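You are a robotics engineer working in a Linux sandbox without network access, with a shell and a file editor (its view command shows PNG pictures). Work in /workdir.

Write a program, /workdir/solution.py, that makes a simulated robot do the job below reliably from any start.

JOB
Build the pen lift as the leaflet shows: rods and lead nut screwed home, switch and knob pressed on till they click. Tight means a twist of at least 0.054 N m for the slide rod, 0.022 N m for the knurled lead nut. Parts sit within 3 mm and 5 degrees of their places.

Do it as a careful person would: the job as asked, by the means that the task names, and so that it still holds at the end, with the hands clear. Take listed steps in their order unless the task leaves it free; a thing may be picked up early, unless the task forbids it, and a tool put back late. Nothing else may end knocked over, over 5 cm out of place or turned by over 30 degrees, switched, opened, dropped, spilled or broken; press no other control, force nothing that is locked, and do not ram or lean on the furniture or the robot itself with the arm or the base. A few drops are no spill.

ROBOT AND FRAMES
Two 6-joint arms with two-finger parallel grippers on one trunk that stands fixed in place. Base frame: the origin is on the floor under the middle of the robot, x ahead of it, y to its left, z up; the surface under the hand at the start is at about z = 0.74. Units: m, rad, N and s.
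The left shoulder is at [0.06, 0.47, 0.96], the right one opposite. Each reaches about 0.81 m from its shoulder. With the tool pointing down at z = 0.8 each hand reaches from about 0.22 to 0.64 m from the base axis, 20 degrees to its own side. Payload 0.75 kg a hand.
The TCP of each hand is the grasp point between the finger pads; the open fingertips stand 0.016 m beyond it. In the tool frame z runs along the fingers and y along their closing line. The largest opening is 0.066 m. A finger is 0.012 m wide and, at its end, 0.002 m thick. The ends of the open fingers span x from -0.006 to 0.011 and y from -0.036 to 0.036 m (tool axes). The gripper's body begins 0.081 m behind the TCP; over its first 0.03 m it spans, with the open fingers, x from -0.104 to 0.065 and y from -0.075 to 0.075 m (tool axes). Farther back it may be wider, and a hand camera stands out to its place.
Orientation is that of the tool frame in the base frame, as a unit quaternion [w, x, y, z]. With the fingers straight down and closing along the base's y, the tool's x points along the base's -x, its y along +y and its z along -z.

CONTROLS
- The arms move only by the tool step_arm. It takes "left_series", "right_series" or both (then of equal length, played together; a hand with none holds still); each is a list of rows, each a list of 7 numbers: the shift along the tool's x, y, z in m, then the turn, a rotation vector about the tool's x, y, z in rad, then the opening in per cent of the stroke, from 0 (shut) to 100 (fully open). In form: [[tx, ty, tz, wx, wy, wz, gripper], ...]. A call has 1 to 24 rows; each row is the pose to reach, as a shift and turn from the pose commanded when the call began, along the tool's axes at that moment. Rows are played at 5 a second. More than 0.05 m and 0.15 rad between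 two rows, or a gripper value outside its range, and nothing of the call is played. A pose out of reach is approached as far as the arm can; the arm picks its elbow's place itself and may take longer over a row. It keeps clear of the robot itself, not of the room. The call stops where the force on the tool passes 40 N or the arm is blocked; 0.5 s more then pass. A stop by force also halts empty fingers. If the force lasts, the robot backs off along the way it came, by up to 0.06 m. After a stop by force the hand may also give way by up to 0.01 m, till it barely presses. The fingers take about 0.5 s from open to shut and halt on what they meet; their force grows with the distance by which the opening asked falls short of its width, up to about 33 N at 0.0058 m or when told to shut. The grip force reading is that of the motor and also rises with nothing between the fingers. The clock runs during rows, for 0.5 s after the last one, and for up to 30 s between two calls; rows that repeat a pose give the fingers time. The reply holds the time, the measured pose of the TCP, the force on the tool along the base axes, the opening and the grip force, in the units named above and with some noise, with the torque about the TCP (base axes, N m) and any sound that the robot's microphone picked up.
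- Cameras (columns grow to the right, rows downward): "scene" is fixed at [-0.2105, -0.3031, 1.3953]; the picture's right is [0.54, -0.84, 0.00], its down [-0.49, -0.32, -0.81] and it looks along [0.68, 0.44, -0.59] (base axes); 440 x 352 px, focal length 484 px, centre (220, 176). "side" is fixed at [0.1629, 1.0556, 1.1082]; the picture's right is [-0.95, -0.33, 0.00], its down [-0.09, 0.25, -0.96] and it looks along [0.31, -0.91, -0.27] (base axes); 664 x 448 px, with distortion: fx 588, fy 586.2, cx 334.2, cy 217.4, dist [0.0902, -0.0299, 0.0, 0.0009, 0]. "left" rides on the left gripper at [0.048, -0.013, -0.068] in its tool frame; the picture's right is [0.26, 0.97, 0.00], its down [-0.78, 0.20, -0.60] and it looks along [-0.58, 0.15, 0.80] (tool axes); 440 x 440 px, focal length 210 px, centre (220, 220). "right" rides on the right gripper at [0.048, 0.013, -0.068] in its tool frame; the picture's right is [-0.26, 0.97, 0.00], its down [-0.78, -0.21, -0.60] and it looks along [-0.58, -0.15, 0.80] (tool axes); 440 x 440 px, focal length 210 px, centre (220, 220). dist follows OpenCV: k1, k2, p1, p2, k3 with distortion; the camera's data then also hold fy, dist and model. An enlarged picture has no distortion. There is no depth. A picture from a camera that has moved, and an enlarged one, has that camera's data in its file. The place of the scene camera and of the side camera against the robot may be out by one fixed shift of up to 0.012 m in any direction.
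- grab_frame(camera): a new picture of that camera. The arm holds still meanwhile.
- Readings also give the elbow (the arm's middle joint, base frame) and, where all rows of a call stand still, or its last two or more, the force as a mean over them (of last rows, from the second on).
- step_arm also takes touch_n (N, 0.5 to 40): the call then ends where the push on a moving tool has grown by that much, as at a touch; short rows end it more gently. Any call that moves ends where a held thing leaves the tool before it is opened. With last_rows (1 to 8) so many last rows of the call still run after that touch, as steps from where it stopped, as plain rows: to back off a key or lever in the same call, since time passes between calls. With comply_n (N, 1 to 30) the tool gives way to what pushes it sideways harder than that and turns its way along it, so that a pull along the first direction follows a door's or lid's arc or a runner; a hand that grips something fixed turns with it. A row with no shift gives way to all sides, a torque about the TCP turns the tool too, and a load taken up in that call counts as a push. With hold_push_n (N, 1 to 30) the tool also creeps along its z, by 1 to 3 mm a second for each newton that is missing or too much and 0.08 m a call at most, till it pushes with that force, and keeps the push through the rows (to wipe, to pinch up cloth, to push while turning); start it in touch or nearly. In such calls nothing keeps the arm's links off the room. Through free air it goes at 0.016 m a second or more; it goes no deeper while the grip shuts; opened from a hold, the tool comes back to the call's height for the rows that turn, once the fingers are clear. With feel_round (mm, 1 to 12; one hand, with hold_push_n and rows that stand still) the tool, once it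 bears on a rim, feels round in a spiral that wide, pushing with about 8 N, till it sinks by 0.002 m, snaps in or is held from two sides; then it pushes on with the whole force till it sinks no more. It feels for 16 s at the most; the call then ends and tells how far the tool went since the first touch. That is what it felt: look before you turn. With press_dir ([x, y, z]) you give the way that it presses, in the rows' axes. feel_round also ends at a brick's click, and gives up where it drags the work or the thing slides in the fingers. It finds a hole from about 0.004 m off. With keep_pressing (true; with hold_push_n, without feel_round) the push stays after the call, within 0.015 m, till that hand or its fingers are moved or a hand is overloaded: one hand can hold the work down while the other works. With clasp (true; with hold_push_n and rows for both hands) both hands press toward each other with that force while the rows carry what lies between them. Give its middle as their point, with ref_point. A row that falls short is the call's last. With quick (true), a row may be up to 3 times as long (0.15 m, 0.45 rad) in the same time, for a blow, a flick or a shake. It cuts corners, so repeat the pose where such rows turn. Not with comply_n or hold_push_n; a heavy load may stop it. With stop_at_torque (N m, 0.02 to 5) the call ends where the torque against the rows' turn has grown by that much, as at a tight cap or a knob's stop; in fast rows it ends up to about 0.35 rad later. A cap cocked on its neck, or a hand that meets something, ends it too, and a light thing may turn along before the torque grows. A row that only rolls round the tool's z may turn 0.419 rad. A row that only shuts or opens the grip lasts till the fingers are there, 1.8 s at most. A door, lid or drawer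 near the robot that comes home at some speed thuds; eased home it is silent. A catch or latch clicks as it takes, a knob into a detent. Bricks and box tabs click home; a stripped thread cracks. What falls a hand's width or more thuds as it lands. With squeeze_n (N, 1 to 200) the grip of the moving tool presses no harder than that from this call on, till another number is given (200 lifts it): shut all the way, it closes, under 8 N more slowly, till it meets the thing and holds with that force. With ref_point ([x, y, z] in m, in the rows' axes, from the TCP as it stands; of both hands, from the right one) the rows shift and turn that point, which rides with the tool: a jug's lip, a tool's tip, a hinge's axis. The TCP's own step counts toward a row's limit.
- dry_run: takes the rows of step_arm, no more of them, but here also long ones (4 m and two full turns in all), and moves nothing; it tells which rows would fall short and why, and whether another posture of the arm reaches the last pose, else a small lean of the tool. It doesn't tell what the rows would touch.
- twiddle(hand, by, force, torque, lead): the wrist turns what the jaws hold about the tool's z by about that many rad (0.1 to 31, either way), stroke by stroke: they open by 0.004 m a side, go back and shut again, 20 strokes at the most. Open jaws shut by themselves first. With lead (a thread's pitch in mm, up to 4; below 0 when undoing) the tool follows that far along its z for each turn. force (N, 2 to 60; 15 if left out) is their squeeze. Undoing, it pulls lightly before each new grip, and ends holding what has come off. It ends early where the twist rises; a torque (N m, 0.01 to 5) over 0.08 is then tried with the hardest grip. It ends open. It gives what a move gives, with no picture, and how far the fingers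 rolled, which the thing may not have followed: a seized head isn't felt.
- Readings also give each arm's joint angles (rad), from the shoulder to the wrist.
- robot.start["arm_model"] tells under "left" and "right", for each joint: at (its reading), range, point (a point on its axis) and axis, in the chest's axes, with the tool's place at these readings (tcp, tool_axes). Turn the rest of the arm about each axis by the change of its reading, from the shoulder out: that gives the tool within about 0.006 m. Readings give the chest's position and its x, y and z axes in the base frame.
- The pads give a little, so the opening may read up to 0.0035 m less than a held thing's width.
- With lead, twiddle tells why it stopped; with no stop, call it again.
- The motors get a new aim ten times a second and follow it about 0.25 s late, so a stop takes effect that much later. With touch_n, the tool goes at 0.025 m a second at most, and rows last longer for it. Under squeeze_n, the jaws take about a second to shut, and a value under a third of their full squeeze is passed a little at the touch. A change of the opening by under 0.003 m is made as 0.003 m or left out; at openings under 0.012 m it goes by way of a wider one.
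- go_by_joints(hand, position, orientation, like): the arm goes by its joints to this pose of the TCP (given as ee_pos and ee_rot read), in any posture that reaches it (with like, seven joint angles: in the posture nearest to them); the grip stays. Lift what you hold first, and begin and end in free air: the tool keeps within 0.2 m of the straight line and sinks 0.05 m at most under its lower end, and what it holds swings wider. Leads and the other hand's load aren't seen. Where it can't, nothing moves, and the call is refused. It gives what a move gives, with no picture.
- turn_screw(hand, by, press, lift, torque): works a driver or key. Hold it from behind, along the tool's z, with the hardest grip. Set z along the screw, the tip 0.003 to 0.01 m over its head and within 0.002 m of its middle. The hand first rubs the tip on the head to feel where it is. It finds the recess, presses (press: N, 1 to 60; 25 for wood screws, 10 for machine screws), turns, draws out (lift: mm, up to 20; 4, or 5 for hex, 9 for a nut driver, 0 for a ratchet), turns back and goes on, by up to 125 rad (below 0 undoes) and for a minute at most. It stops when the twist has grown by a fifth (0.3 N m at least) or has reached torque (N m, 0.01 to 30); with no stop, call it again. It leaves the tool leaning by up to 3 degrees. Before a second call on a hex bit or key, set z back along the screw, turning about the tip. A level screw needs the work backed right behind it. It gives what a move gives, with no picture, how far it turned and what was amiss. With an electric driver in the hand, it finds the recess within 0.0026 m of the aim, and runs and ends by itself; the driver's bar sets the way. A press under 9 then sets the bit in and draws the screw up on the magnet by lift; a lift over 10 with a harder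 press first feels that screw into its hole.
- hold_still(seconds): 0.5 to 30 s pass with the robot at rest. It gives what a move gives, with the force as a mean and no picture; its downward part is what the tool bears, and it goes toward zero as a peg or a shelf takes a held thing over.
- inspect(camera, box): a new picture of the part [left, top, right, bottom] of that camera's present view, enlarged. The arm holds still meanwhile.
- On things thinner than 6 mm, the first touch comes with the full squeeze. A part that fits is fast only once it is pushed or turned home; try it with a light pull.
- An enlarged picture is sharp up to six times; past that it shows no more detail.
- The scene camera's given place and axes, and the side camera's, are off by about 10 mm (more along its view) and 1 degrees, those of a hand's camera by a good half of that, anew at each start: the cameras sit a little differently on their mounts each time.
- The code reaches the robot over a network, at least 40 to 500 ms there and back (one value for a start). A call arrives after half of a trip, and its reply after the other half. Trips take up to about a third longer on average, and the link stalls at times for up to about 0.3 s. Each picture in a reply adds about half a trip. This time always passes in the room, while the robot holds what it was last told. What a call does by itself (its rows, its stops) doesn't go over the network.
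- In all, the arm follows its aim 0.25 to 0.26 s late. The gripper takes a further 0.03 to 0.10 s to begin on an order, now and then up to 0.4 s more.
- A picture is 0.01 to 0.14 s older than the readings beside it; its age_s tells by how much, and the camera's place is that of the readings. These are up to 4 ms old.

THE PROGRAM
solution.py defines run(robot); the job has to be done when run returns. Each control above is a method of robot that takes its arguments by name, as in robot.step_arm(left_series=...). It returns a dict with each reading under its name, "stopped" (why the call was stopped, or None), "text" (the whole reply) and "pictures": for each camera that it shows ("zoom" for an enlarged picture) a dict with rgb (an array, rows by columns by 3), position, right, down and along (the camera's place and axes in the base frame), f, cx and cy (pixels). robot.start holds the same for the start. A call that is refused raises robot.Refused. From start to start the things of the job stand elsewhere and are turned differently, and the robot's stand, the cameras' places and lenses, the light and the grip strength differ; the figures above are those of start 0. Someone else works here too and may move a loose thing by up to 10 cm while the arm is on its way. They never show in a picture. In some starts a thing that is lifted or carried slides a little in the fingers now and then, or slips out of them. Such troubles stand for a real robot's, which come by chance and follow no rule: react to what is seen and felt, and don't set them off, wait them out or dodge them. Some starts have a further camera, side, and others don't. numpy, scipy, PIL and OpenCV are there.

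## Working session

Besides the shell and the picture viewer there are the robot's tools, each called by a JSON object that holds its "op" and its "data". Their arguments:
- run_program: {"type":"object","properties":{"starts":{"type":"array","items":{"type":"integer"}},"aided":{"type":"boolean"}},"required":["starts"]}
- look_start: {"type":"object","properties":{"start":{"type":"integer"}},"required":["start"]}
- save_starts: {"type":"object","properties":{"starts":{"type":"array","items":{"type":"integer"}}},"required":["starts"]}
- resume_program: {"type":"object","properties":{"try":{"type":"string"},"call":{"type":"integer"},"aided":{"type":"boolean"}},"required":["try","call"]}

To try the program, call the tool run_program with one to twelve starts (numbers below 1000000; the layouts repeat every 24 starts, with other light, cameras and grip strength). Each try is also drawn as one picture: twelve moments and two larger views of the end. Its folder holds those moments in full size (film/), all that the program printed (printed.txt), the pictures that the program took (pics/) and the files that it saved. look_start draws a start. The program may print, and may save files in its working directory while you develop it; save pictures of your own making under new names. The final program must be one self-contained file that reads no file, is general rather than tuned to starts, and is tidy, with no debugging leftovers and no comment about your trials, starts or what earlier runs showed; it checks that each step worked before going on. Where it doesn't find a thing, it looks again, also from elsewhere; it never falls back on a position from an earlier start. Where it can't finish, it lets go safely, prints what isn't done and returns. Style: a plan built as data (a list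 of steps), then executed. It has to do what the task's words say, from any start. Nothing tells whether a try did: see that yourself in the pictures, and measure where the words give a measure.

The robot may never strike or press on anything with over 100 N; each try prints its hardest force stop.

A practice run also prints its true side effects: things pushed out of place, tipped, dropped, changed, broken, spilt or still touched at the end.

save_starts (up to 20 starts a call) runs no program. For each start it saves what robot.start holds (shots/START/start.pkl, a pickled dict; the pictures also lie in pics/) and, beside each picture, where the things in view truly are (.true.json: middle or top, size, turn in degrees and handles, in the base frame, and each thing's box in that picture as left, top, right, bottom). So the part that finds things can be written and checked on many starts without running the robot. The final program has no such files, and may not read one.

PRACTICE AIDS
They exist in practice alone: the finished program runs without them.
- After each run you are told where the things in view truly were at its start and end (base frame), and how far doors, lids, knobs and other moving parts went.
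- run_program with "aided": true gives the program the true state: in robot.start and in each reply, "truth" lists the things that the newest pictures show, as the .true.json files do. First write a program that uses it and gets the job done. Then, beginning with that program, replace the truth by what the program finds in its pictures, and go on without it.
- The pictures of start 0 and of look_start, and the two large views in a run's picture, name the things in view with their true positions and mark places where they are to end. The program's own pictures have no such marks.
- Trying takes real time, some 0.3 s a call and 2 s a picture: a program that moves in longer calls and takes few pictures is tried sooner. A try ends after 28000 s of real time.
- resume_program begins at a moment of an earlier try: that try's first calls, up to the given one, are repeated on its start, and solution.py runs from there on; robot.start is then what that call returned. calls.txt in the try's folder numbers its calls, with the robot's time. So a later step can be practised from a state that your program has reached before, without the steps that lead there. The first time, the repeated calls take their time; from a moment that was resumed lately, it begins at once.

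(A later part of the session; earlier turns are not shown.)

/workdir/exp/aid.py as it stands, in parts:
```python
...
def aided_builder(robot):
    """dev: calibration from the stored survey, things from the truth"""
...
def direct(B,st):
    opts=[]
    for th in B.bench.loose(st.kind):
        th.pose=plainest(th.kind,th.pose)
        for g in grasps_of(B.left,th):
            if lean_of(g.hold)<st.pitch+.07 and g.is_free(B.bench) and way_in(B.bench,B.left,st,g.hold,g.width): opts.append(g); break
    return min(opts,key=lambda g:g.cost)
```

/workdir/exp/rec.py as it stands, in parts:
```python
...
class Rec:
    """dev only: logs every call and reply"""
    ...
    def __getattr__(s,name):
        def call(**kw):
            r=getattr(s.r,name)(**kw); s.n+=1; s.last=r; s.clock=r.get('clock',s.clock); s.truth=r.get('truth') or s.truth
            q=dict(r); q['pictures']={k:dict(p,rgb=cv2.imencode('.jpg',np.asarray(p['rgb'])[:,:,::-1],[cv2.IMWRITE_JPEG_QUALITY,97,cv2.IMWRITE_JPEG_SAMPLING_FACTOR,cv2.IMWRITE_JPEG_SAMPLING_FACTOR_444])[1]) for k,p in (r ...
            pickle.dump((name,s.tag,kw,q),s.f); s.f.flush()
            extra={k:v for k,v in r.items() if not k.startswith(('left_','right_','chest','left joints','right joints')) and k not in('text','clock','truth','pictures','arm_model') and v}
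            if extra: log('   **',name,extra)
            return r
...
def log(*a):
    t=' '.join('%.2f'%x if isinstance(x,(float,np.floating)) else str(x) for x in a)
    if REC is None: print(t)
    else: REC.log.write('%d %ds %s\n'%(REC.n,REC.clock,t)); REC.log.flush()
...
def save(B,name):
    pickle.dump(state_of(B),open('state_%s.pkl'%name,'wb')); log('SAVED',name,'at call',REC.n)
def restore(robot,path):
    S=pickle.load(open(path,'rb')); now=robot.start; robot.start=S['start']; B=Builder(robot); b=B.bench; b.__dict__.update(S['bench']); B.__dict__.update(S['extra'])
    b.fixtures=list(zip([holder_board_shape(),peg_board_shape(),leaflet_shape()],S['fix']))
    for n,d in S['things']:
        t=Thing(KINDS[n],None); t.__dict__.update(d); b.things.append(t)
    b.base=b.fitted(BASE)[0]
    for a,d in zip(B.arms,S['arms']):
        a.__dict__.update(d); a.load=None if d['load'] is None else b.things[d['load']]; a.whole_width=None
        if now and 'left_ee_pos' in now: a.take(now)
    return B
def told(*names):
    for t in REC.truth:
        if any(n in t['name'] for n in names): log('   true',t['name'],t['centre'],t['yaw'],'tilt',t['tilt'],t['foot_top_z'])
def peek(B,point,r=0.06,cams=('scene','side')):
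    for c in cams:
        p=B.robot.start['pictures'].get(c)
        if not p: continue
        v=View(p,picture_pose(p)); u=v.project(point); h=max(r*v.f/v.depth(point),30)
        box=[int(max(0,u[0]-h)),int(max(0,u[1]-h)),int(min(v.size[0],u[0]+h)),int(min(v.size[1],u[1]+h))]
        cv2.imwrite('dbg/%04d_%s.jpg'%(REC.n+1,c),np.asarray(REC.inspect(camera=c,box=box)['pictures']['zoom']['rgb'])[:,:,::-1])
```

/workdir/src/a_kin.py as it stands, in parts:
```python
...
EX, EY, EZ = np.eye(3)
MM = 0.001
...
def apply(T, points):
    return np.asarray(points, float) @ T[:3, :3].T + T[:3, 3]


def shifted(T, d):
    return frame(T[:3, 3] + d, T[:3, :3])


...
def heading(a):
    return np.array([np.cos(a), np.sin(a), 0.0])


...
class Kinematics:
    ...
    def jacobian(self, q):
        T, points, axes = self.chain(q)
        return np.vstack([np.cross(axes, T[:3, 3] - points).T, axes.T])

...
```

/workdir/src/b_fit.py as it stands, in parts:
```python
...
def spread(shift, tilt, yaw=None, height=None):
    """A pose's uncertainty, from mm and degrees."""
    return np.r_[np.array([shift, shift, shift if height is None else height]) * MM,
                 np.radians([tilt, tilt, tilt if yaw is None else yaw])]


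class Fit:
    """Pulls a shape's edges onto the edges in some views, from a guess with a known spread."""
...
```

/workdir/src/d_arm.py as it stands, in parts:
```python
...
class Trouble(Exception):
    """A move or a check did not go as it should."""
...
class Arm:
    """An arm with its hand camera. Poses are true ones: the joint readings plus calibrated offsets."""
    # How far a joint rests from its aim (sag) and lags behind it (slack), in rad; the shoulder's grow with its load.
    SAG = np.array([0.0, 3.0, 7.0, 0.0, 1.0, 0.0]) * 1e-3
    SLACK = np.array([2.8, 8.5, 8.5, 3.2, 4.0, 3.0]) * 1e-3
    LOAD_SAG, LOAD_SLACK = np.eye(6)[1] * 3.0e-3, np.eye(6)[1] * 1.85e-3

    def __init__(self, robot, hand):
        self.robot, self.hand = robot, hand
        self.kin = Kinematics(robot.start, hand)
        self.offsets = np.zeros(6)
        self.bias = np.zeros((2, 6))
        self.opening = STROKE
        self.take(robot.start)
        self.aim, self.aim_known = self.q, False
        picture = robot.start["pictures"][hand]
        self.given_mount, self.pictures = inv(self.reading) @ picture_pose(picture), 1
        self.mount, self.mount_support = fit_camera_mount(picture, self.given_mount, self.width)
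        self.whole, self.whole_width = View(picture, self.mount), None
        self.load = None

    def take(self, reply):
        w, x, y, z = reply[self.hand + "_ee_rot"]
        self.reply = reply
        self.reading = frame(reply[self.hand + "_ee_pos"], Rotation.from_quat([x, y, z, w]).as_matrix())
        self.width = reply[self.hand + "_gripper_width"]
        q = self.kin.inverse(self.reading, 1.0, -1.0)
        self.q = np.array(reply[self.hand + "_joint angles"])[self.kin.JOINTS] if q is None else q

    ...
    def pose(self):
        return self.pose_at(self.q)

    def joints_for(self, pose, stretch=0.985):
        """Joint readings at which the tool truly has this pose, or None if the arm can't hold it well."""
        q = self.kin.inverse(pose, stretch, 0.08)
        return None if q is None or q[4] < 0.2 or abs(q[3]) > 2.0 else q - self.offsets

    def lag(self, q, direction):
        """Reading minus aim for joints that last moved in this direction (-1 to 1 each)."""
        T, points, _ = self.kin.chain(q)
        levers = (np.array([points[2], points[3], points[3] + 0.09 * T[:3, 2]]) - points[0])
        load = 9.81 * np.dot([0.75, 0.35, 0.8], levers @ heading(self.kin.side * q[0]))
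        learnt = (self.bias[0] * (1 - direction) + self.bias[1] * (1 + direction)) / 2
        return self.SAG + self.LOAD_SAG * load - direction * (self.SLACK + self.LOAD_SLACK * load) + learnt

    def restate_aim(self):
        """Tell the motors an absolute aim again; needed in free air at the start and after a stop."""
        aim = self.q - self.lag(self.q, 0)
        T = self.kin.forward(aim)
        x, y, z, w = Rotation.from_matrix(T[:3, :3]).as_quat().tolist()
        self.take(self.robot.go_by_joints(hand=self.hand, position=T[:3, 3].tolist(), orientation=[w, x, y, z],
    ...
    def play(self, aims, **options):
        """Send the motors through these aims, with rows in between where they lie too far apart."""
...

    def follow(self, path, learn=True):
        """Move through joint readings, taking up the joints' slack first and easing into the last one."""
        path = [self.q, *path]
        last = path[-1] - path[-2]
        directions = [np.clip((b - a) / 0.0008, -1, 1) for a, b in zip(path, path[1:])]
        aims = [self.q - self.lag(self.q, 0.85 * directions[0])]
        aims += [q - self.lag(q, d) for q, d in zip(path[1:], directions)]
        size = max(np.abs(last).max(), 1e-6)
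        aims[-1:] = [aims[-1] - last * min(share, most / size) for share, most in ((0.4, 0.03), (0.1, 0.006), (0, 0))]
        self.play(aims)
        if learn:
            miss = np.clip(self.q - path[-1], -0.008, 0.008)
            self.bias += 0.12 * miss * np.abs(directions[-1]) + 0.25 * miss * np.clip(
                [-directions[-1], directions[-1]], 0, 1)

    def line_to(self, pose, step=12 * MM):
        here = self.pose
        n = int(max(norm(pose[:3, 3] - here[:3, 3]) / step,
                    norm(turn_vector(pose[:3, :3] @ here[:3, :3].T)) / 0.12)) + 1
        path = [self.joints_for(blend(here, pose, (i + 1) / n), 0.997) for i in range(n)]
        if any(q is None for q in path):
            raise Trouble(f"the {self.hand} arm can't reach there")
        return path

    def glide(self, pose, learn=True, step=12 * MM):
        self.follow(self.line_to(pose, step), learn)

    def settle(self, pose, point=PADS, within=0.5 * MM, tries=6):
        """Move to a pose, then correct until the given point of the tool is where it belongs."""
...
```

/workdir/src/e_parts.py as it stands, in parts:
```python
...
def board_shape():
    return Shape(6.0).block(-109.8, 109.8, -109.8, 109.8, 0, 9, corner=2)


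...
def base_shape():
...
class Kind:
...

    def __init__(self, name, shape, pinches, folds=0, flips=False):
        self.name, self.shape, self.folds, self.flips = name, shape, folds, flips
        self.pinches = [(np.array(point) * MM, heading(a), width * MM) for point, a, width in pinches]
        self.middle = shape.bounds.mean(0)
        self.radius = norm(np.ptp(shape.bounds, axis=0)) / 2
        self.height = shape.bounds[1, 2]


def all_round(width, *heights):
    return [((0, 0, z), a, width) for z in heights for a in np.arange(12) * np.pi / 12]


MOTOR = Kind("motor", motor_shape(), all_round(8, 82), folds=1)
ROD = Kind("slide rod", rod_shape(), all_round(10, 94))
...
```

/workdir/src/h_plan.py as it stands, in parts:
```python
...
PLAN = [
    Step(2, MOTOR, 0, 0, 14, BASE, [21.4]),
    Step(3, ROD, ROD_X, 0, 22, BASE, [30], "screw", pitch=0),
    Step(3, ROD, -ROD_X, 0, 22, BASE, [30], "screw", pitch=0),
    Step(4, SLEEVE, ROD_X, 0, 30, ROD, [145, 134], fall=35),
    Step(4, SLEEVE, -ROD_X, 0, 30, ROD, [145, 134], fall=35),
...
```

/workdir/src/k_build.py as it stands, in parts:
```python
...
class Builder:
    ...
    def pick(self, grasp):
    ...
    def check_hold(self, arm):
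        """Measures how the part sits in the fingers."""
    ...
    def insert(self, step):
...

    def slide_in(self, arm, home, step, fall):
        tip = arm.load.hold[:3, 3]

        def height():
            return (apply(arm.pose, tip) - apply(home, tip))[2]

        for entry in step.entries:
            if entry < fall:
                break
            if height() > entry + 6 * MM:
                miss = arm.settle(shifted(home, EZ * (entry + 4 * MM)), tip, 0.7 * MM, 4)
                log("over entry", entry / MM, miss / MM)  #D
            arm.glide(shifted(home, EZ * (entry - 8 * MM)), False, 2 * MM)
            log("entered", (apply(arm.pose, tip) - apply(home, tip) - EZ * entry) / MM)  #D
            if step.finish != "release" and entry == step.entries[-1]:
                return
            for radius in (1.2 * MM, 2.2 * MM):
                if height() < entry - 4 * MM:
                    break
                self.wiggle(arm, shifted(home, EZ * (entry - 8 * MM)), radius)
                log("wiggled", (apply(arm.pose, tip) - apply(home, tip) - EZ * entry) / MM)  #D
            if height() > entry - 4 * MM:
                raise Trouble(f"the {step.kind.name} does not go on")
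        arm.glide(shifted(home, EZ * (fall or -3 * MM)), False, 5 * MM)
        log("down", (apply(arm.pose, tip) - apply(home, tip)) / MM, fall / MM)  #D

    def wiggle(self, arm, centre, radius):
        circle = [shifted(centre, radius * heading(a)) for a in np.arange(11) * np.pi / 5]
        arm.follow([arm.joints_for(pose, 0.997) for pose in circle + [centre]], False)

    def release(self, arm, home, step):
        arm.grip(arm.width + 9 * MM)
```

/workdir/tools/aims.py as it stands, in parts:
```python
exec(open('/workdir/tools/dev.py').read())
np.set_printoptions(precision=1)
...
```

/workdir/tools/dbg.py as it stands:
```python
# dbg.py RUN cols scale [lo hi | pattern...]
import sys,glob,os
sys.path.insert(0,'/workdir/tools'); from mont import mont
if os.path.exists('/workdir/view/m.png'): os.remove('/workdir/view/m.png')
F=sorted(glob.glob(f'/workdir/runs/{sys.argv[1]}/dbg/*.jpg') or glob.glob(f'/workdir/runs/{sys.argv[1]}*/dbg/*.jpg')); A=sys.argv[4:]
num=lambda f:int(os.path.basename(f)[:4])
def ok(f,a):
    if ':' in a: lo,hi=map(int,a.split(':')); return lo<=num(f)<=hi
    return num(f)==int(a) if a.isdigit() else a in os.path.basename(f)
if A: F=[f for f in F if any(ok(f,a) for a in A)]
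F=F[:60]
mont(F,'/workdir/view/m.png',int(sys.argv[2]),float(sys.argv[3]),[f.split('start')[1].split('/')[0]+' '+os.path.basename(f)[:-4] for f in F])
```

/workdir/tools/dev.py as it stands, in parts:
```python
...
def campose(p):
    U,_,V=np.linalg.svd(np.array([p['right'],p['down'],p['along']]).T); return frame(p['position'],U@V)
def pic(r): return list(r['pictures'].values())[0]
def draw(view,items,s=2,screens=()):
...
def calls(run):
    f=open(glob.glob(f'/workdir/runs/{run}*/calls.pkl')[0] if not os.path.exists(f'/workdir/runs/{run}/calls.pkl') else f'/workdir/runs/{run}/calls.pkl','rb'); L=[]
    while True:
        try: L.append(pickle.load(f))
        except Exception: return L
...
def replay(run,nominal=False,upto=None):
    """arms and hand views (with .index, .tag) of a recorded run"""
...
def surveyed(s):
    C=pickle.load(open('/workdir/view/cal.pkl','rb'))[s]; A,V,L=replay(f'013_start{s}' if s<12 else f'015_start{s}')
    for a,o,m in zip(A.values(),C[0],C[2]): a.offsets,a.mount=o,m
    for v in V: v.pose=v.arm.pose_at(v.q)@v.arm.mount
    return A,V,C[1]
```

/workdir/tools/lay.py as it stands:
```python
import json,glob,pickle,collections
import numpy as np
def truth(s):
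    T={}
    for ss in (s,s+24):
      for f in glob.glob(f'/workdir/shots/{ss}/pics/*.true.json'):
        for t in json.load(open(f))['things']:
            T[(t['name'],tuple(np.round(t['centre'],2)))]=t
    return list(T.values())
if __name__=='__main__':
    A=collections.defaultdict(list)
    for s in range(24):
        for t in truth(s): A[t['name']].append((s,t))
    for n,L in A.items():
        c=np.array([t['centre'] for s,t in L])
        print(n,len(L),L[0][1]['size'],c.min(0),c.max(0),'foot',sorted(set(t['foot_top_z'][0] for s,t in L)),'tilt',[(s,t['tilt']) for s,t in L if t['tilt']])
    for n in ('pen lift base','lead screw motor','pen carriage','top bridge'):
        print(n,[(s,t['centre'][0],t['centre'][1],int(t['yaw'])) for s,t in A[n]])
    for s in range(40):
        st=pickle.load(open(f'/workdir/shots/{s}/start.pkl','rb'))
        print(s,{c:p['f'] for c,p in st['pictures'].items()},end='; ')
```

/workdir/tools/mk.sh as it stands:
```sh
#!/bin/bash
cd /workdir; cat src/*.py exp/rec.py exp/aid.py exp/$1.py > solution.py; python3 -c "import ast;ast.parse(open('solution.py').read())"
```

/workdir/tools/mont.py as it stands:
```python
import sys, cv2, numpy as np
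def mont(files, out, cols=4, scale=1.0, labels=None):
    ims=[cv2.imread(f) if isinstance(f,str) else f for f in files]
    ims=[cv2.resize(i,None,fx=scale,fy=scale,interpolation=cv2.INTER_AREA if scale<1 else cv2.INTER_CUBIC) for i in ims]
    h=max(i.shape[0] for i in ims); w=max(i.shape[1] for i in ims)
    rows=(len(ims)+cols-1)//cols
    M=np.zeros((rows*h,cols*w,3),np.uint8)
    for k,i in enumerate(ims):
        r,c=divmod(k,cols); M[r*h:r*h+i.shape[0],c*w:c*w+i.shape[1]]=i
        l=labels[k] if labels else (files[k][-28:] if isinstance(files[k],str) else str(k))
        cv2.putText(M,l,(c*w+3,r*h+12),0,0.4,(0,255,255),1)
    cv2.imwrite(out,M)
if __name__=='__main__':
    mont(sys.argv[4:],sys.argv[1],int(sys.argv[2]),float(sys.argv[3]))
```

```bash
cd /workdir && python3 - <<'E'
import re
p='src/d_arm.py'; s=open(p).read()
s=s.replace('''    LOAD_SAG, LOAD_SLACK = np.eye(6)[1] * 3.0e-3, np.eye(6)[1] * 1.85e-3
''','''    LOAD_SAG, LOAD_SLACK = np.eye(6)[1] * 3.0e-3, np.eye(6)[1] * 1.85e-3
    STIFFNESS = np.array([180.0, 180.0, 240.0, 65.0, 65.0, 65.0])
''')
s=s.replace('''        self.load = None

''','''        self.load, self.push = None, 0.0

''')
s=s.replace('''        return self.SAG + self.LOAD_SAG * load - direction * (self.SLACK + self.LOAD_SLACK * load) + learnt
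''','''        return self.SAG + self.LOAD_SAG * load - direction * (self.SLACK + self.LOAD_SLACK * load) + learnt

    def aim_for(self, q, direction, push):
        """The motors' aim that holds these readings while the tool presses down with `push` newtons."""
        down = push - (self.load.kind.weight if self.load else 0.0)
        return q - self.lag(q, direction) - down * self.kin.jacobian(q)[2] / self.STIFFNESS
''')
old=s[s.index('    def follow('):s.index('    def line_to(')]
new='''    def follow(self, path, learn=True, push=0.0):
        """Move through joint readings, taking up the joints' slack first and easing into the last one."""
        path = [self.q, *path]
        last = path[-1] - path[-2]
        directions = [np.clip((b - a) / 0.0008, -1, 1) for a, b in zip(path, path[1:])]
        under_way = min(push, self.push)
        aims = [self.aim_for(self.q, 0.85 * directions[0], under_way)]
        aims += [self.aim_for(q, d, under_way) for q, d in zip(path[1:], directions)]
        size = max(np.abs(last).max(), 1e-6)
        aims[-1:] = [aims[-1] - last * min(share, most / size) for share, most in ((0.4, 0.03), (0.1, 0.006), (0, 0))]
        aims += [self.aim_for(path[-1], directions[-1], force)
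                 for force in np.linspace(under_way, push, 1 + int(np.ceil((push - under_way) / 1.5)))[1:]]
        self.push = push
        self.play(aims)
        if learn:
            miss = np.clip(self.q - path[-1], -0.008, 0.008)
            self.bias += 0.12 * miss * np.abs(directions[-1]) + 0.25 * miss * np.clip(
                [-directions[-1], directions[-1]], 0, 1)

'''
s=s.replace(old,new)
s=s.replace('''    def glide(self, pose, learn=True, step=12 * MM):
        self.follow(self.line_to(pose, step), learn)
''','''    def glide(self, pose, learn=True, step=12 * MM, push=0.0):
        self.follow(self.line_to(pose, step), learn, push)
''')
open(p,'w').write(s)
p='src/e_parts.py'; s=open(p).read()
s=s.replace('folds=0, flips=False):','folds=0, flips=False, weight=0.2):').replace('''        self.name, self.shape, self.folds, self.flips = name, shape, folds, flips
''','''        self.name, self.shape, self.folds, self.flips, self.weight = name, shape, folds, flips, weight
''').replace('all_round(8, 82), folds=1)','all_round(8, 82), folds=1, weight=2.0)')
open(p,'w').write(s)
p='src/k_build.py'; s=open(p).read()
old=s[s.index('    def slide_in('):s.index('    def release(')]
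new='''    def slide_in(self, arm, home, step, fall):
        tip = arm.load.hold[:3, 3]

        def offset():
            return apply(arm.pose, tip) - apply(home, tip)

        for entry in step.entries:
            if entry < fall:
                break
            if offset()[2] > entry + 6 * MM:
                miss = arm.settle(shifted(home, EZ * (entry + 4 * MM)), tip, 0.7 * MM, 4 * (entry == step.entries[0]))
                log("over entry", entry / MM, miss / MM)  #D
            arm.glide(shifted(home, EZ * (entry - 1.5 * MM)), False, 2 * MM, push=2.0)
            log("entered", (offset() - EZ * entry) / MM)  #D
            for radius in (2.5 * MM, 4 * MM):
                if offset()[2] < entry - 2.5 * MM:
                    break
                self.wiggle(arm, shifted(home, EZ * (offset()[2] - MM)), radius)
                log("wiggled", (offset() - EZ * entry) / MM)  #D
                self.check_hold(arm)  #D
            if offset()[2] > entry - 2.5 * MM:
                if step.finish != "release" and entry == step.entries[-1]:  #D
                    return  #D
                raise Trouble(f"the {step.kind.name} does not go on")
        if step.finish == "release":
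            arm.glide(shifted(home, EZ * fall), False, 5 * MM, push=0.0 if fall else 2.0)
        log("down", offset() / MM, fall / MM)  #D

    def wiggle(self, arm, centre, radius):
        spiral = [shifted(centre, radius * s * heading(18 * s)) for s in np.linspace(0.1, 1, 19)]
        arm.follow([arm.joints_for(pose, 0.997) for pose in spiral + [centre]], False, arm.push)

'''
s=s.replace(old,new)
open(p,'w').write(s)
p='exp/rec.py'; s=open(p).read()
print('left joints' in s)
E
cat > exp/e11.py <<'E'
def run(robot):
    robot=Rec(robot); B=aided_builder(robot); a=B.left
    try:
        B.pick(direct(B,PLAN[0])); save(B,'motor_held'); told('motor')
        B.insert(PLAN[0]); told('motor','base'); peek(B,B.bench.base.middle+EZ*.04,.1); save(B,'motor')
        B.pick(direct(B,PLAN[1])); peek(B,apply(a.pose@a.load.hold,[0,0,.02]),.04); told('rod'); save(B,'rod_held')
        def screw(arm,home,step):
            peek(B,apply(a.pose@a.load.hold,[0,0,.0]),.03); told('rod'); save(B,'rod_in'); raise Trouble('end')
        B.screw=screw
        B.insert(PLAN[1])
    except Exception: log(traceback.format_exc())
E
tools/mk.sh e11; python3 tools/lay.py | grep '^pen lift base \[' 
```

```text
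True
pen lift base [(0, 0.507, 0.233, -102), (1, 0.424, 0.192, -86), (2, 0.529, 0.044, -92), (3, 0.472, 0.175, -123), (4, 0.512, 0.207, -88), (5, 0.465, 0.105, -95), (6, 0.444, 0.182, -92), (7, 0.49, 0.181, -83), (8, 0.474, 0.241, -87), (9, 0.436, 0.075, -88), (10, 0.475, 0.223, -86), (11, 0.511, 0.135, -103), (12, 0.425, 0.288, -80), (13, 0.44, 0.171, -90), (14, 0.419, 0.072, -97), (15, 0.467, 0.213, -85), (16, 0.476, 0.131, -98), (17, 0.476, 0.131, -90), (18, 0.457, 0.184, -76), (19, 0.436, 0.169, -90), (20, 0.478, 0.245, -93), (21, 0.47, 0.018, -80), (22, 0.428, 0.173, -84), (23, 0.462, 0.27, -100)]
```

{"op": "run_program", "data": {"starts": [0,1,8], "aided": true}}

```text
start 0: the program ran to its end; ended at 92 s after 50 calls; force stops 0; side effects: pl rod0 is still touched; picture: runs/018_start0/film.png
truly, at the start (base frame, m): pen lift base middle [0.507, 0.233, 0.755], turned -102.0 degrees; lead screw motor middle [0.67, 0.546, 0.817], turned -27.0 degrees; pen carriage middle [0.373, 0.44, 0.759], turned -90.0 degrees; stop sleeve middle [0.504, 0.496, 0.766], turned -147.0 degrees; linear bearing middle [0.298, -0.144, 0.754], turned -13.0 degrees; rubber bumper middle [0.47, 0.058, 0.754], turned -90.0 degrees; stop sleeve middle [0.443, 0.473, 0.766], turned -90.0 degrees; linear bearing middle [0.409, -0.076, 0.763], turned 63.0 degrees; rubber bumper middle [0.47, 0.0, 0.754], turned -90.0 degrees; top bridge middle [0.406, 0.055, 0.763], turned -153.0 degrees; red-sealed bearing middle [0.47, -0.056, 0.758], turned -90.0 degrees; plotter pen middle [0.447, 0.386, 0.803], turned -90.0 degrees; copper pen weight middle [0.609, 0.165, 0.747], turned -172.0 degrees; slide rod middle [0.511, 0.453, 0.81], turned -90.0 degrees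; slide rod middle [0.511, 0.388, 0.81], turned -90.0 degrees; knurled lead nut middle [0.272, -0.073, 0.748], turned 53.0 degrees
truly, at the end (base frame, m): pen lift base middle [0.507, 0.233, 0.755], turned -102.0 degrees; lead screw motor middle [0.517, 0.231, 0.831], turned -102.0 degrees; pen carriage middle [0.373, 0.44, 0.759], turned -90.0 degrees; stop sleeve middle [0.504, 0.496, 0.766], turned -147.0 degrees; linear bearing middle [0.298, -0.144, 0.754], turned -13.0 degrees; rubber bumper middle [0.47, 0.058, 0.754], turned -90.0 degrees; stop sleeve middle [0.443, 0.473, 0.766], turned -90.0 degrees; linear bearing middle [0.409, -0.076, 0.763], turned 63.0 degrees; rubber bumper middle [0.47, 0.0, 0.754], turned -90.0 degrees; top bridge middle [0.406, 0.055, 0.763], turned -153.0 degrees; red-sealed bearing middle [0.47, -0.056, 0.758], turned -90.0 degrees; plotter pen middle [0.447, 0.386, 0.803], turned -90.0 degrees; copper pen weight middle [0.609, 0.165, 0.747], turned -172.0 degrees; slide rod middle [0.507, 0.18, 0.83], turned -102.0 degrees; slide rod middle [0.511, 0.388, 0.81], turned -90.0 degrees; knurled lead nut middle [0.272, -0.073, 0.748], turned 53.0 degrees

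start 1: the program ran to its end; ended at 83 s after 50 calls; force stops 0; side effects: pl rod0 is still touched; picture: runs/018_start1/film.png
truly, at the start (base frame, m): pen lift base middle [0.424, 0.192, 0.755], turned -86.0 degrees; lead screw motor middle [0.658, 0.515, 0.817], turned 16.0 degrees; pen carriage middle [0.327, 0.399, 0.759], turned -92.0 degrees; stop sleeve middle [0.527, 0.448, 0.757], turned -16.0 degrees; linear bearing middle [0.451, 0.07, 0.754], turned 110.0 degrees; rubber bumper middle [0.557, 0.237, 0.745], turned -101.0 degrees; stop sleeve middle [0.398, 0.43, 0.766], turned -92.0 degrees; linear bearing middle [0.328, -0.16, 0.763], turned -135.0 degrees; rubber bumper middle [0.42, -0.05, 0.754], turned -90.0 degrees; top bridge middle [0.388, -0.227, 0.746], turned -174.0 degrees; red-sealed bearing middle [0.42, -0.106, 0.758], turned -90.0 degrees; plotter pen middle [0.399, 0.342, 0.803], turned -92.0 degrees; copper pen weight middle [0.57, -0.116, 0.747], turned 139.0 degrees; slide rod middle [0.466, 0.407, 0.81], turned -92.0 degrees; slide rod middle [0.463, 0.342, 0.81], turned -92.0 degrees; knurled lead nut middle [0.31, -0.05, 0.757], turned -76.0 degrees
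truly, at the end (base frame, m): pen lift base middle [0.424, 0.192, 0.755], turned -86.0 degrees; lead screw motor middle [0.433, 0.193, 0.831], turned -86.0 degrees; pen carriage middle [0.327, 0.399, 0.759], turned -92.0 degrees; stop sleeve middle [0.527, 0.448, 0.757], turned -16.0 degrees; linear bearing middle [0.451, 0.07, 0.754], turned 110.0 degrees; rubber bumper middle [0.557, 0.237, 0.745], turned -101.0 degrees; stop sleeve middle [0.398, 0.43, 0.766], turned -92.0 degrees; linear bearing middle [0.328, -0.16, 0.763], turned -135.0 degrees; rubber bumper middle [0.42, -0.05, 0.754], turned -90.0 degrees; top bridge middle [0.388, -0.227, 0.746], turned -174.0 degrees; red-sealed bearing middle [0.42, -0.106, 0.758], turned -90.0 degrees; plotter pen middle [0.399, 0.342, 0.803], turned -92.0 degrees; copper pen weight middle [0.57, -0.116, 0.747], turned 139.0 degrees; slide rod middle [0.437, 0.141, 0.83], turned 95.0 degrees; slide rod middle [0.463, 0.342, 0.81], turned -92.0 degrees; knurled lead nut middle [0.31, -0.05, 0.757], turned -76.0 degrees

start 8: the program ran to its end; ended at 48 s after 25 calls; force stops 0; side effects: pl motor is still touched; picture: runs/018_start8/film.png
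truly, at the start (base frame, m): pen lift base middle [0.474, 0.241, 0.755], turned -87.0 degrees; lead screw motor middle [0.652, 0.543, 0.817], turned 115.0 degrees; pen carriage middle [0.34, 0.505, 0.759], turned -85.0 degrees; stop sleeve middle [0.579, 0.504, 0.757], turned -21.0 degrees; linear bearing middle [0.306, 0.239, 0.754], turned 178.0 degrees; rubber bumper middle [0.511, -0.024, 0.754], turned 114.0 degrees; stop sleeve middle [0.428, 0.472, 0.766], turned -90.0 degrees; linear bearing middle [0.566, 0.334, 0.754], turned 36.0 degrees; rubber bumper middle [0.47, 0.0, 0.754], turned -90.0 degrees; top bridge middle [0.365, 0.012, 0.762], turned -77.0 degrees; red-sealed bearing middle [0.47, -0.056, 0.758], turned -90.0 degrees; plotter pen middle [0.433, 0.385, 0.803], turned -90.0 degrees; copper pen weight middle [0.295, -0.085, 0.747], turned 172.0 degrees; slide rod middle [0.496, 0.452, 0.81], turned -90.0 degrees; slide rod middle [0.497, 0.387, 0.81], turned -90.0 degrees; knurled lead nut middle [0.344, -0.21, 0.748], turned -152.0 degrees
truly, at the end (base frame, m): pen lift base middle [0.474, 0.241, 0.755], turned -87.0 degrees; lead screw motor middle [0.485, 0.241, 0.839], turned -89.0 degrees; pen carriage middle [0.34, 0.505, 0.759], turned -85.0 degrees; stop sleeve middle [0.579, 0.504, 0.757], turned -21.0 degrees; linear bearing middle [0.306, 0.239, 0.754], turned 178.0 degrees; rubber bumper middle [0.511, -0.024, 0.754], turned 114.0 degrees; stop sleeve middle [0.428, 0.472, 0.766], turned -90.0 degrees; linear bearing middle [0.566, 0.334, 0.754], turned 36.0 degrees; rubber bumper middle [0.47, 0.0, 0.754], turned -90.0 degrees; top bridge middle [0.365, 0.012, 0.762], turned -77.0 degrees; red-sealed bearing middle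 [0.47, -0.056, 0.758], turned -90.0 degrees; plotter pen middle [0.433, 0.385, 0.803], turned -90.0 degrees; copper pen weight middle [0.295, -0.085, 0.747], turned 172.0 degrees; slide rod middle [0.496, 0.452, 0.81], turned -90.0 degrees; slide rod middle [0.497, 0.387, 0.81], turned -90.0 degrees; knurled lead nut middle [0.344, -0.21, 0.748], turned -152.0 degrees
```

```bash
cd /workdir && for d in runs/018*; do echo $d; grep -v '^  \(File\|  \)' $d/log.txt; done; python3 tools/dbg.py 018 8 0.55
```

```text
runs/018_start0
5 10s hover motor sup 0.60 n 386 [ 1.4  2.4 -0.7] [ 0.1 -0.1  0.1]
10 20s gripped [-0.   0.   0.6] 7.30 32.70
12 23s held motor sup 0.73 n 351 [ 0.8  0.1 -0.4] [-0.2 -1.6 -0.2]
12 23s SAVED motor_held at call 12
12 23s    true lead screw motor [0.67, 0.545, 0.849] -27.00 tilt 0 [0.772, 0.927]
14 28s base sup 0.74 n 216 [-0.3 -0.3  0.4] [ 0.  0. -0.]
15 28s guide base sup 0.60 n 73 [ 0.2  0.1 -0. ] [ 0.  0. -0.]
16 28s held motor sup 0.72 n 352 [ 0.2 -0.  -0. ] [ 0.1 -0.1  0. ]
19 35s over entry 7.40 [-0.  -0.6  0.2]
20 37s entered [ 0.9 -0.8  0.2]
21 43s wiggled [-1.2  1.6 -3.2]
22 43s held motor sup 0.72 n 350 [-1.3  0.1  0.5] [ 0.3 -1.9  0.8]
23 45s down [-0.3  0.5  0.5] 0.00
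26 49s placed motor sup 0.68 n 334 [ 0.7 -0.4  0.9] [-0.4 -0.  -0.6]
26 49s    true pen lift base [0.507, 0.233, 0.755] -102.00 tilt 0 [0.74, 0.77]
26 49s    true lead screw motor [0.517, 0.231, 0.831] -102.00 tilt 0 [0.754, 0.908]
28 49s SAVED motor at call 28
30 55s hover slide rod sup 0.70 n 141 [1.6 2.1 0.3] [-0.2  0.7 -0. ]
33 61s gripped [0.2 0.1 0.7] 8.60 33.30
35 64s held slide rod sup 0.73 n 132 [ 0.   0.  -0.3] [-0.1 -0.3 -0. ]
37 64s    true slide rod [0.513, 0.452, 0.868] -90.00 tilt 0 [0.806, 0.929]
37 64s    true slide rod [0.511, 0.388, 0.81] -90.00 tilt 0 [0.749, 0.872]
37 64s SAVED rod_held at call 37
39 71s base sup 0.78 n 358 [0.7 0.4 0.1] [ 0.  0. -0.]
40 71s guide base sup 0.44 n 62 [-0.2 -0.2  0. ] [-0. -0. -0.]
41 71s held slide rod sup 0.77 n 133 [-0. -0. -0.] [-0.  0. -0.]
43 76s over entry 8.00 [-0.1  0.5  0.5]
44 79s entered [ 0.9 -0.5 -0.8]
45 84s wiggled [ 0.3  0.  -0.7]
46 84s held slide rod sup 0.81 n 134 [ 0.1 -0.  -0.1] [0.3 0.2 0. ]
47 90s wiggled [ 0.4 -0.  -0.7]
48 90s held slide rod sup 0.78 n 134 [-0.1  0.   0.4] [0.  0.6 0. ]
50 90s    true slide rod [0.507, 0.18, 0.83] -102.00 tilt 0 [0.768, 0.891]
50 90s    true slide rod [0.511, 0.388, 0.81] -90.00 tilt 0 [0.749, 0.872]
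50 90s SAVED rod_in at call 50
50 90s Traceback (most recent call last):
<run_path>.Trouble: end

runs/018_start1
5 9s hover motor sup 0.70 n 370 [ 1.1 -2.1 -0.2] [ 0.1 -0.6 -0. ]
8 14s gripped [0.6 0.1 0.1] 7.40 29.20
10 17s held motor sup 0.70 n 326 [ 0.2  0.  -0.6] [-0.3 -1.1 -0. ]
10 17s SAVED motor_held at call 10
10 17s    true lead screw motor [0.658, 0.515, 0.849] 16.00 tilt 0 [0.772, 0.926]
12 23s base sup 0.79 n 248 [-0.6  0.4  0.6] [-0.   0.  -0.2]
13 23s guide base sup 0.55 n 123 [ 0.  -0.2 -0. ] [-0. -0.  0.]
14 23s held motor sup 0.73 n 324 [ 0.3  0.  -0. ] [-0.  -0.1  0.4]
18 30s over entry 7.40 [ 0.  -0.1  0.5]
19 32s entered [-1.  -1.3 -3. ]
20 34s down [-0.5  0.   0.5] 0.00
23 37s placed motor sup 0.82 n 337 [-0.5 -0.5 -0. ] [-0.2 -0.1 -0.1]
23 37s    true pen lift base [0.424, 0.192, 0.755] -86.00 tilt 0 [0.74, 0.77]
23 37s    true lead screw motor [0.433, 0.193, 0.831] -86.00 tilt 0 [0.754, 0.908]
25 37s SAVED motor at call 25
27 43s hover slide rod sup 0.68 n 141 [-0.6 -0.7  0.2] [-0.2  0.5 -0. ]
32 51s gripped [-0.8  0.1 -0.5] 8.80 29.20
34 55s held slide rod sup 0.60 n 131 [ 1.4  0.  -1. ] [ 0.2 -0.6  0. ]
36 55s    true slide rod [0.465, 0.408, 0.866] -92.00 tilt 0 [0.804, 0.927]
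36 55s    true slide rod [0.463, 0.342, 0.81] -92.00 tilt 0 [0.749, 0.872]
36 55s SAVED rod_held at call 36
39 65s base sup 0.81 n 333 [ 0.4  0.3 -0.1] [ 0.  -0.  -0.1]
40 65s guide base sup 0.44 n 61 [ 0.3 -0.2  0. ] [-0. -0.  0.]
41 65s held slide rod sup 0.84 n 131 [-0.1  0.   0. ] [-0.1 -0.1 -0. ]
43 69s over entry 8.00 [-0.5  0.   0.2]
44 71s entered [ 0.  -1.2 -0.3]
45 76s wiggled [-0.5 -0.6 -0.3]
46 76s held slide rod sup 0.79 n 133 [-0.2  0.   0.6] [-0.1  0.7  0. ]
47 82s wiggled [-0.3 -0.6 -0.4]
48 82s held slide rod sup 0.80 n 133 [-0.1  0.  -0. ] [ 0.1 -0.1  0. ]
50 82s    true slide rod [0.437, 0.141, 0.83] 95.00 tilt 0 [0.768, 0.891]
50 82s    true slide rod [0.463, 0.342, 0.81] -92.00 tilt 0 [0.749, 0.872]
50 82s SAVED rod_in at call 50
50 82s Traceback (most recent call last):
<run_path>.Trouble: end

runs/018_start8
5 10s hover motor sup 0.56 n 370 [6.7 4.9 0. ] [-0.4  1.   0.8]
9 17s gripped [ 0.3 -0.1  0.7] 7.50 21.70
11 19s held motor sup 0.69 n 306 [-0.9  0.  -1.4] [-0.3 -2.4  0.1]
11 19s SAVED motor_held at call 11
11 19s    true lead screw motor [0.652, 0.543, 0.85] 115.00 tilt 0 [0.773, 0.927]
14 28s base sup 0.79 n 328 [6.3 1.1 0.6] [ 0.  -0.   0.1]
15 28s guide base sup 0.76 n 106 [-0.1 -0.2  0. ] [-0.   0.  -0.1]
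16 28s held motor sup 0.68 n 296 [0.8 0.1 1.1] [ 0.1 -1.4 -0. ]
20 35s over entry 7.40 [-0.5  0.1 -0.7]
21 37s entered [ 0.4 -1.3 -0.2]
22 42s wiggled [ 0.3 -1.3 -0.5]
23 42s held motor sup 0.68 n 303 [-0.3 -0.1  0.4] [0.3 1.1 0.1]
24 48s wiggled [ 0.9 -1.2 -0.4]
25 48s held motor sup 0.69 n 302 [-0.  -0.1 -0.5] [0.2 0.3 0.9]
25 48s Traceback (most recent call last):
<run_path>.Trouble: the motor does not go on
```

View /workdir/view/m.png

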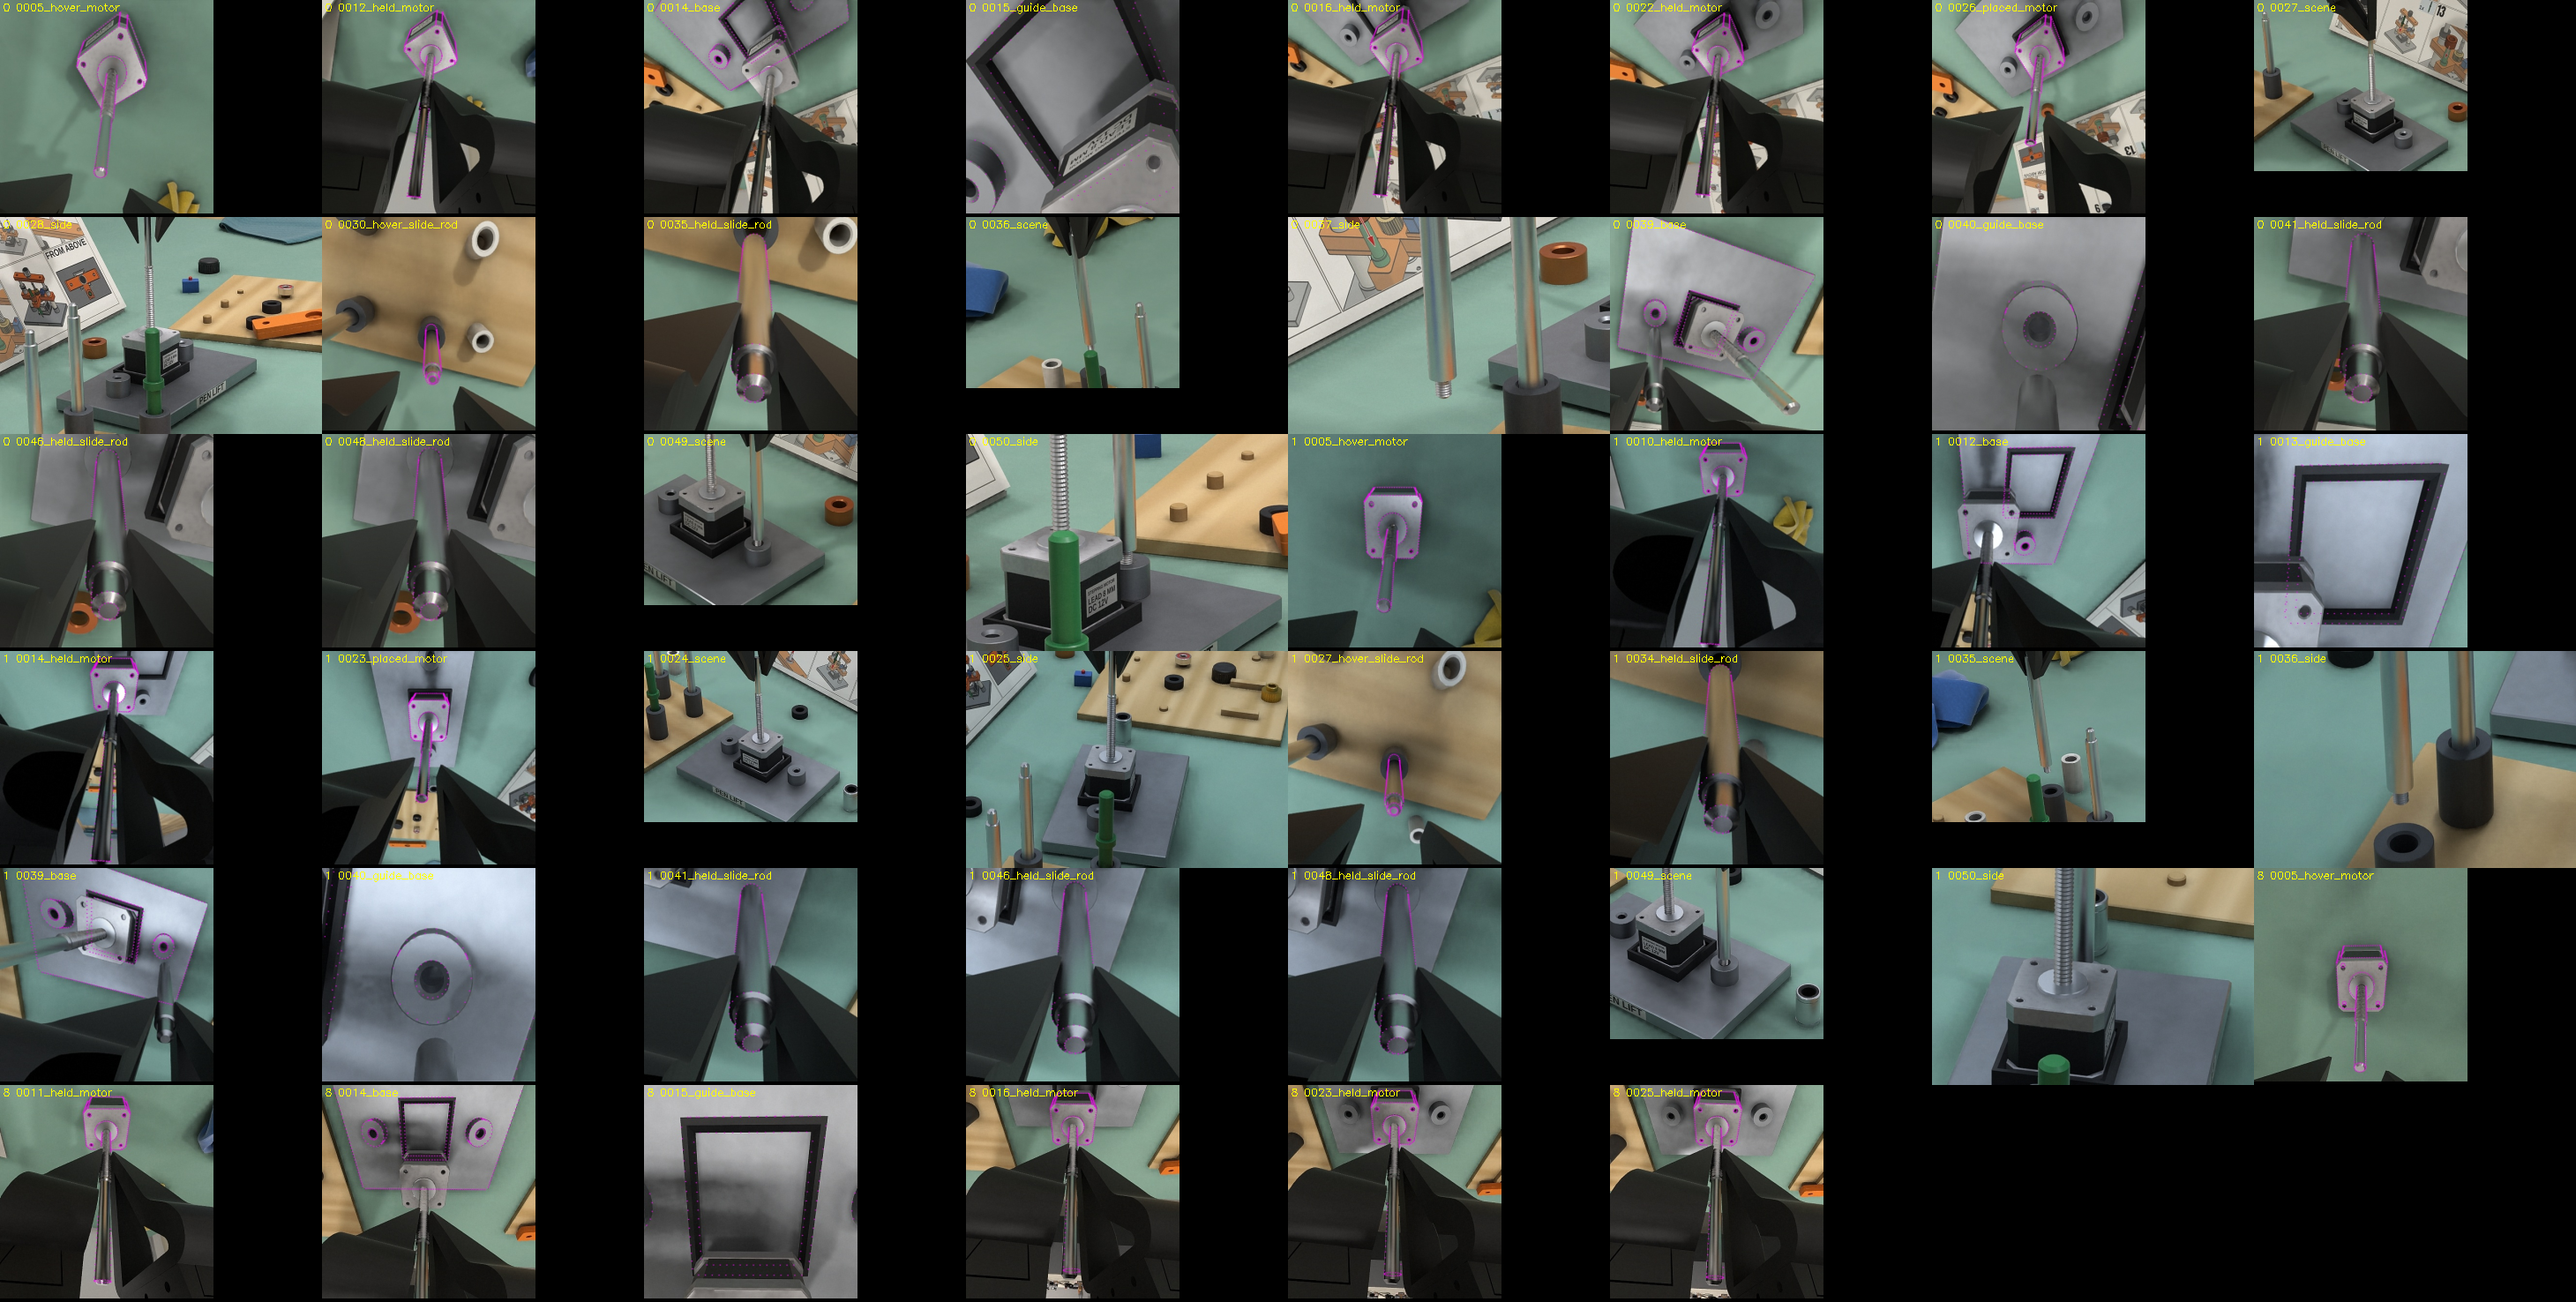

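```bash
cd /workdir && cat > /tmp/t.py <<'E'
exec(open('/workdir/tools/dev.py').read())
np.set_printoptions(precision=1)
s=8
A,V,P=surveyed(s); C=pickle.load(open('view/cal.pkl','rb'))[s]
print(C[0][0]*1e3, C[2][0][:3,3]*1e3, A['left'].mount_support)
sh=[board_shape(),board_shape(),base_shape()]
for v in V:
    if v.arm.hand!='left': continue
    for i,T in enumerate(P):
        f=Fit([v],sh[i],T,spread(5,.01,.01,.01),None,4*MM)
        if f.count>40: print(v.index,i,f.count,round(f.support,2),(f.pose[:3,3]-T[:3,3])*1e3,v.q)
A2,V2,L=replay('018_start8'); a=A2['left']; print(a.mount[:3,3]*1e3,a.mount_support)
for v in V2: print(v.index,v.q)
L1=calls('013_start8')
for l in (L,L1): print(l[0][3]['left_ee_pos'],l[0][3]['left_ee_rot'],l[0][3]['pictures']['left']['position'],l[0][3]['pictures']['left']['f'])
E
python3 /tmp/t.py
```

```text
[ -0.9   0.6  -5.8 -20.3 -29.4  48.1] [ 50.1 -16.  -73.1] 0.9653813793522437
28 1 185 0.87 [ 0.4 -0.5 -0. ] [ 0.9  0.4  1.2 -0.   1.5  0. ]
28 2 549 0.52 [ 1.7  1.4 -0. ] [ 0.9  0.4  1.2 -0.   1.5  0. ]
29 1 133 0.74 [ 0.2 -0.2 -0. ] [ 0.9  0.4  1.2 -0.   1.5  0. ]
29 2 149 0.65 [ 6.9  1.4 -0. ] [ 0.9  0.4  1.2 -0.   1.5  0. ]
31 0 56 0.93 [-0.3  1.  -0. ] [0.6 0.7 0.8 0.  1.4 1. ]
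31 1 65 0.94 [-0.2  0.3 -0. ] [0.6 0.7 0.8 0.  1.4 1. ]
31 2 484 0.77 [ 5.7  1.6 -0. ] [0.6 0.7 0.8 0.  1.4 1. ]
32 1 67 0.94 [-0.2  0.2 -0. ] [0.6 0.7 0.8 0.  1.4 1. ]
32 2 152 0.74 [ 5.5  1.3 -0. ] [0.6 0.7 0.8 0.  1.4 1. ]
34 1 59 0.92 [-0.5 -1.  -0. ] [ 0.3  0.6  0.9 -0.   1.6 -1. ]
34 2 513 0.82 [ 5.4 -0.1 -0. ] [ 0.3  0.6  0.9 -0.   1.6 -1. ]
35 2 432 0.82 [ 5.6 -0.2  0. ] [ 0.3  0.6  1.  -0.   1.6 -1. ]
37 0 77 0.93 [-0.  -0.1  0. ] [ 0.9  0.   1.8 -0.3  1.4 -1.8]
37 1 67 0.98 [ 0.  -0.3 -0. ] [ 0.9  0.   1.8 -0.3  1.4 -1.8]
37 2 451 0.59 [ 2.8  0.4 -0. ] [ 0.9  0.   1.8 -0.3  1.4 -1.8]
38 0 64 0.92 [-0.1 -0.  -0. ] [ 0.9  0.   1.8 -0.3  1.4 -1.8]
38 2 265 0.77 [ 6.8  0.6 -0. ] [ 0.9  0.   1.8 -0.3  1.4 -1.8]
40 0 209 0.74 [-0.1  0.2 -0. ] [-0.5 -0.1  2.   0.3  1.4 -1.7]
40 1 97 0.88 [-1.   0.2  0. ] [-0.5 -0.1  2.   0.3  1.4 -1.7]
40 2 538 0.78 [ 6.1 -0.4 -0. ] [-0.5 -0.1  2.   0.3  1.4 -1.7]
41 0 193 0.81 [-0.2  0.1 -0. ] [-0.5 -0.1  2.   0.3  1.4 -1.7]
41 2 91 0.63 [ 1.7  1.  -0. ] [-0.5 -0.1  2.   0.3  1.4 -1.7]
43 0 86 0.96 [-0.1  0.2  0. ] [-0.   0.6  0.9 -0.   1.6 -0. ]
44 0 83 0.92 [-0.1  0.1  0. ] [-0.   0.6  0.9 -0.   1.6 -0. ]
46 0 76 0.68 [-1.1 -0.8 -0. ] [-0.4  0.6  0.8  0.   1.7  1.2]
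49 0 168 0.8 [0.2 0.6 0. ] [ 0.5  0.1  1.7 -0.3  1.4  2.8]
49 2 68 0.96 [ 6.3  0.3 -0. ] [ 0.5  0.1  1.7 -0.3  1.4  2.8]
50 0 166 0.75 [ 0.2 -0.1  0. ] [ 0.5  0.1  1.7 -0.3  1.4  2.8]
50 2 56 0.92 [ 6.1  0.4 -0. ] [ 0.5  0.1  1.7 -0.3  1.4  2.8]
52 0 174 0.87 [ 0.  -0.2  0. ] [0.3 0.5 1.1 0.3 1.6 1.9]
52 1 51 0.86 [-0.5 -0.6 -0. ] [0.3 0.5 1.1 0.3 1.6 1.9]
52 2 475 0.91 [ 6.1  0.7 -0. ] [0.3 0.5 1.1 0.3 1.6 1.9]
53 0 57 0.9 [ 0.  -0.1 -0. ] [0.3 0.5 1.1 0.3 1.6 1.9]
53 1 45 0.76 [ 0.  -0.6 -0. ] [0.3 0.5 1.1 0.3 1.6 1.9]
53 2 476 0.9 [ 6.   0.6 -0. ] [0.3 0.5 1.1 0.3 1.6 1.9]
[ 50.2 -16.3 -73. ] 0.9653813793522437
5 [-0.1  0.8  0.7  0.   1.4  0. ]
11 [-0.1  0.9  0.8  0.   1.4  0. ]
14 [ 0.5  0.5  1.4  0.1  1.3 -2.9]
15 [ 0.5  0.5  1.4  0.1  1.3 -2.9]
16 [ 0.5  0.5  1.4  0.1  1.3 -2.9]
23 [ 0.5  0.6  1.3  0.   1.3 -2.9]
25 [ 0.5  0.6  1.3  0.   1.3 -2.9]
[0.3374, 0.2479, 1.0714] [-0.004, 0.001, 1.0, 0.004] [0.3 0.2 1.1] 210.1
[0.3374, 0.2479, 1.0714] [-0.004, 0.001, 1.0, 0.004] [0.3 0.2 1.1] 210.1
```

```bash
cd /workdir && cat > exp/e12.py <<'E'
def run(robot):
    robot=Rec(robot); B=restore(robot,'/workdir/runs/018_start0/state_rod_in.pkl'); a=B.left
    try:
        for i in range(4):
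            a.take(robot.twiddle(hand='left',by=6.28 if i==0 else 20,force=15,torque=0.075,lead=1.0)); log(a.reply['text']); log((apply(a.pose,a.load.hold[:3,3])-apply(B.home,a.load.hold[:3,3]))/MM,a.q)
            peek(B,apply(a.pose@a.load.hold,[0,0,.0]),.03,('scene',)); told('rod','base')
    except Exception: log(traceback.format_exc())
E
tools/mk.sh e12
```

```text
(no output)
```

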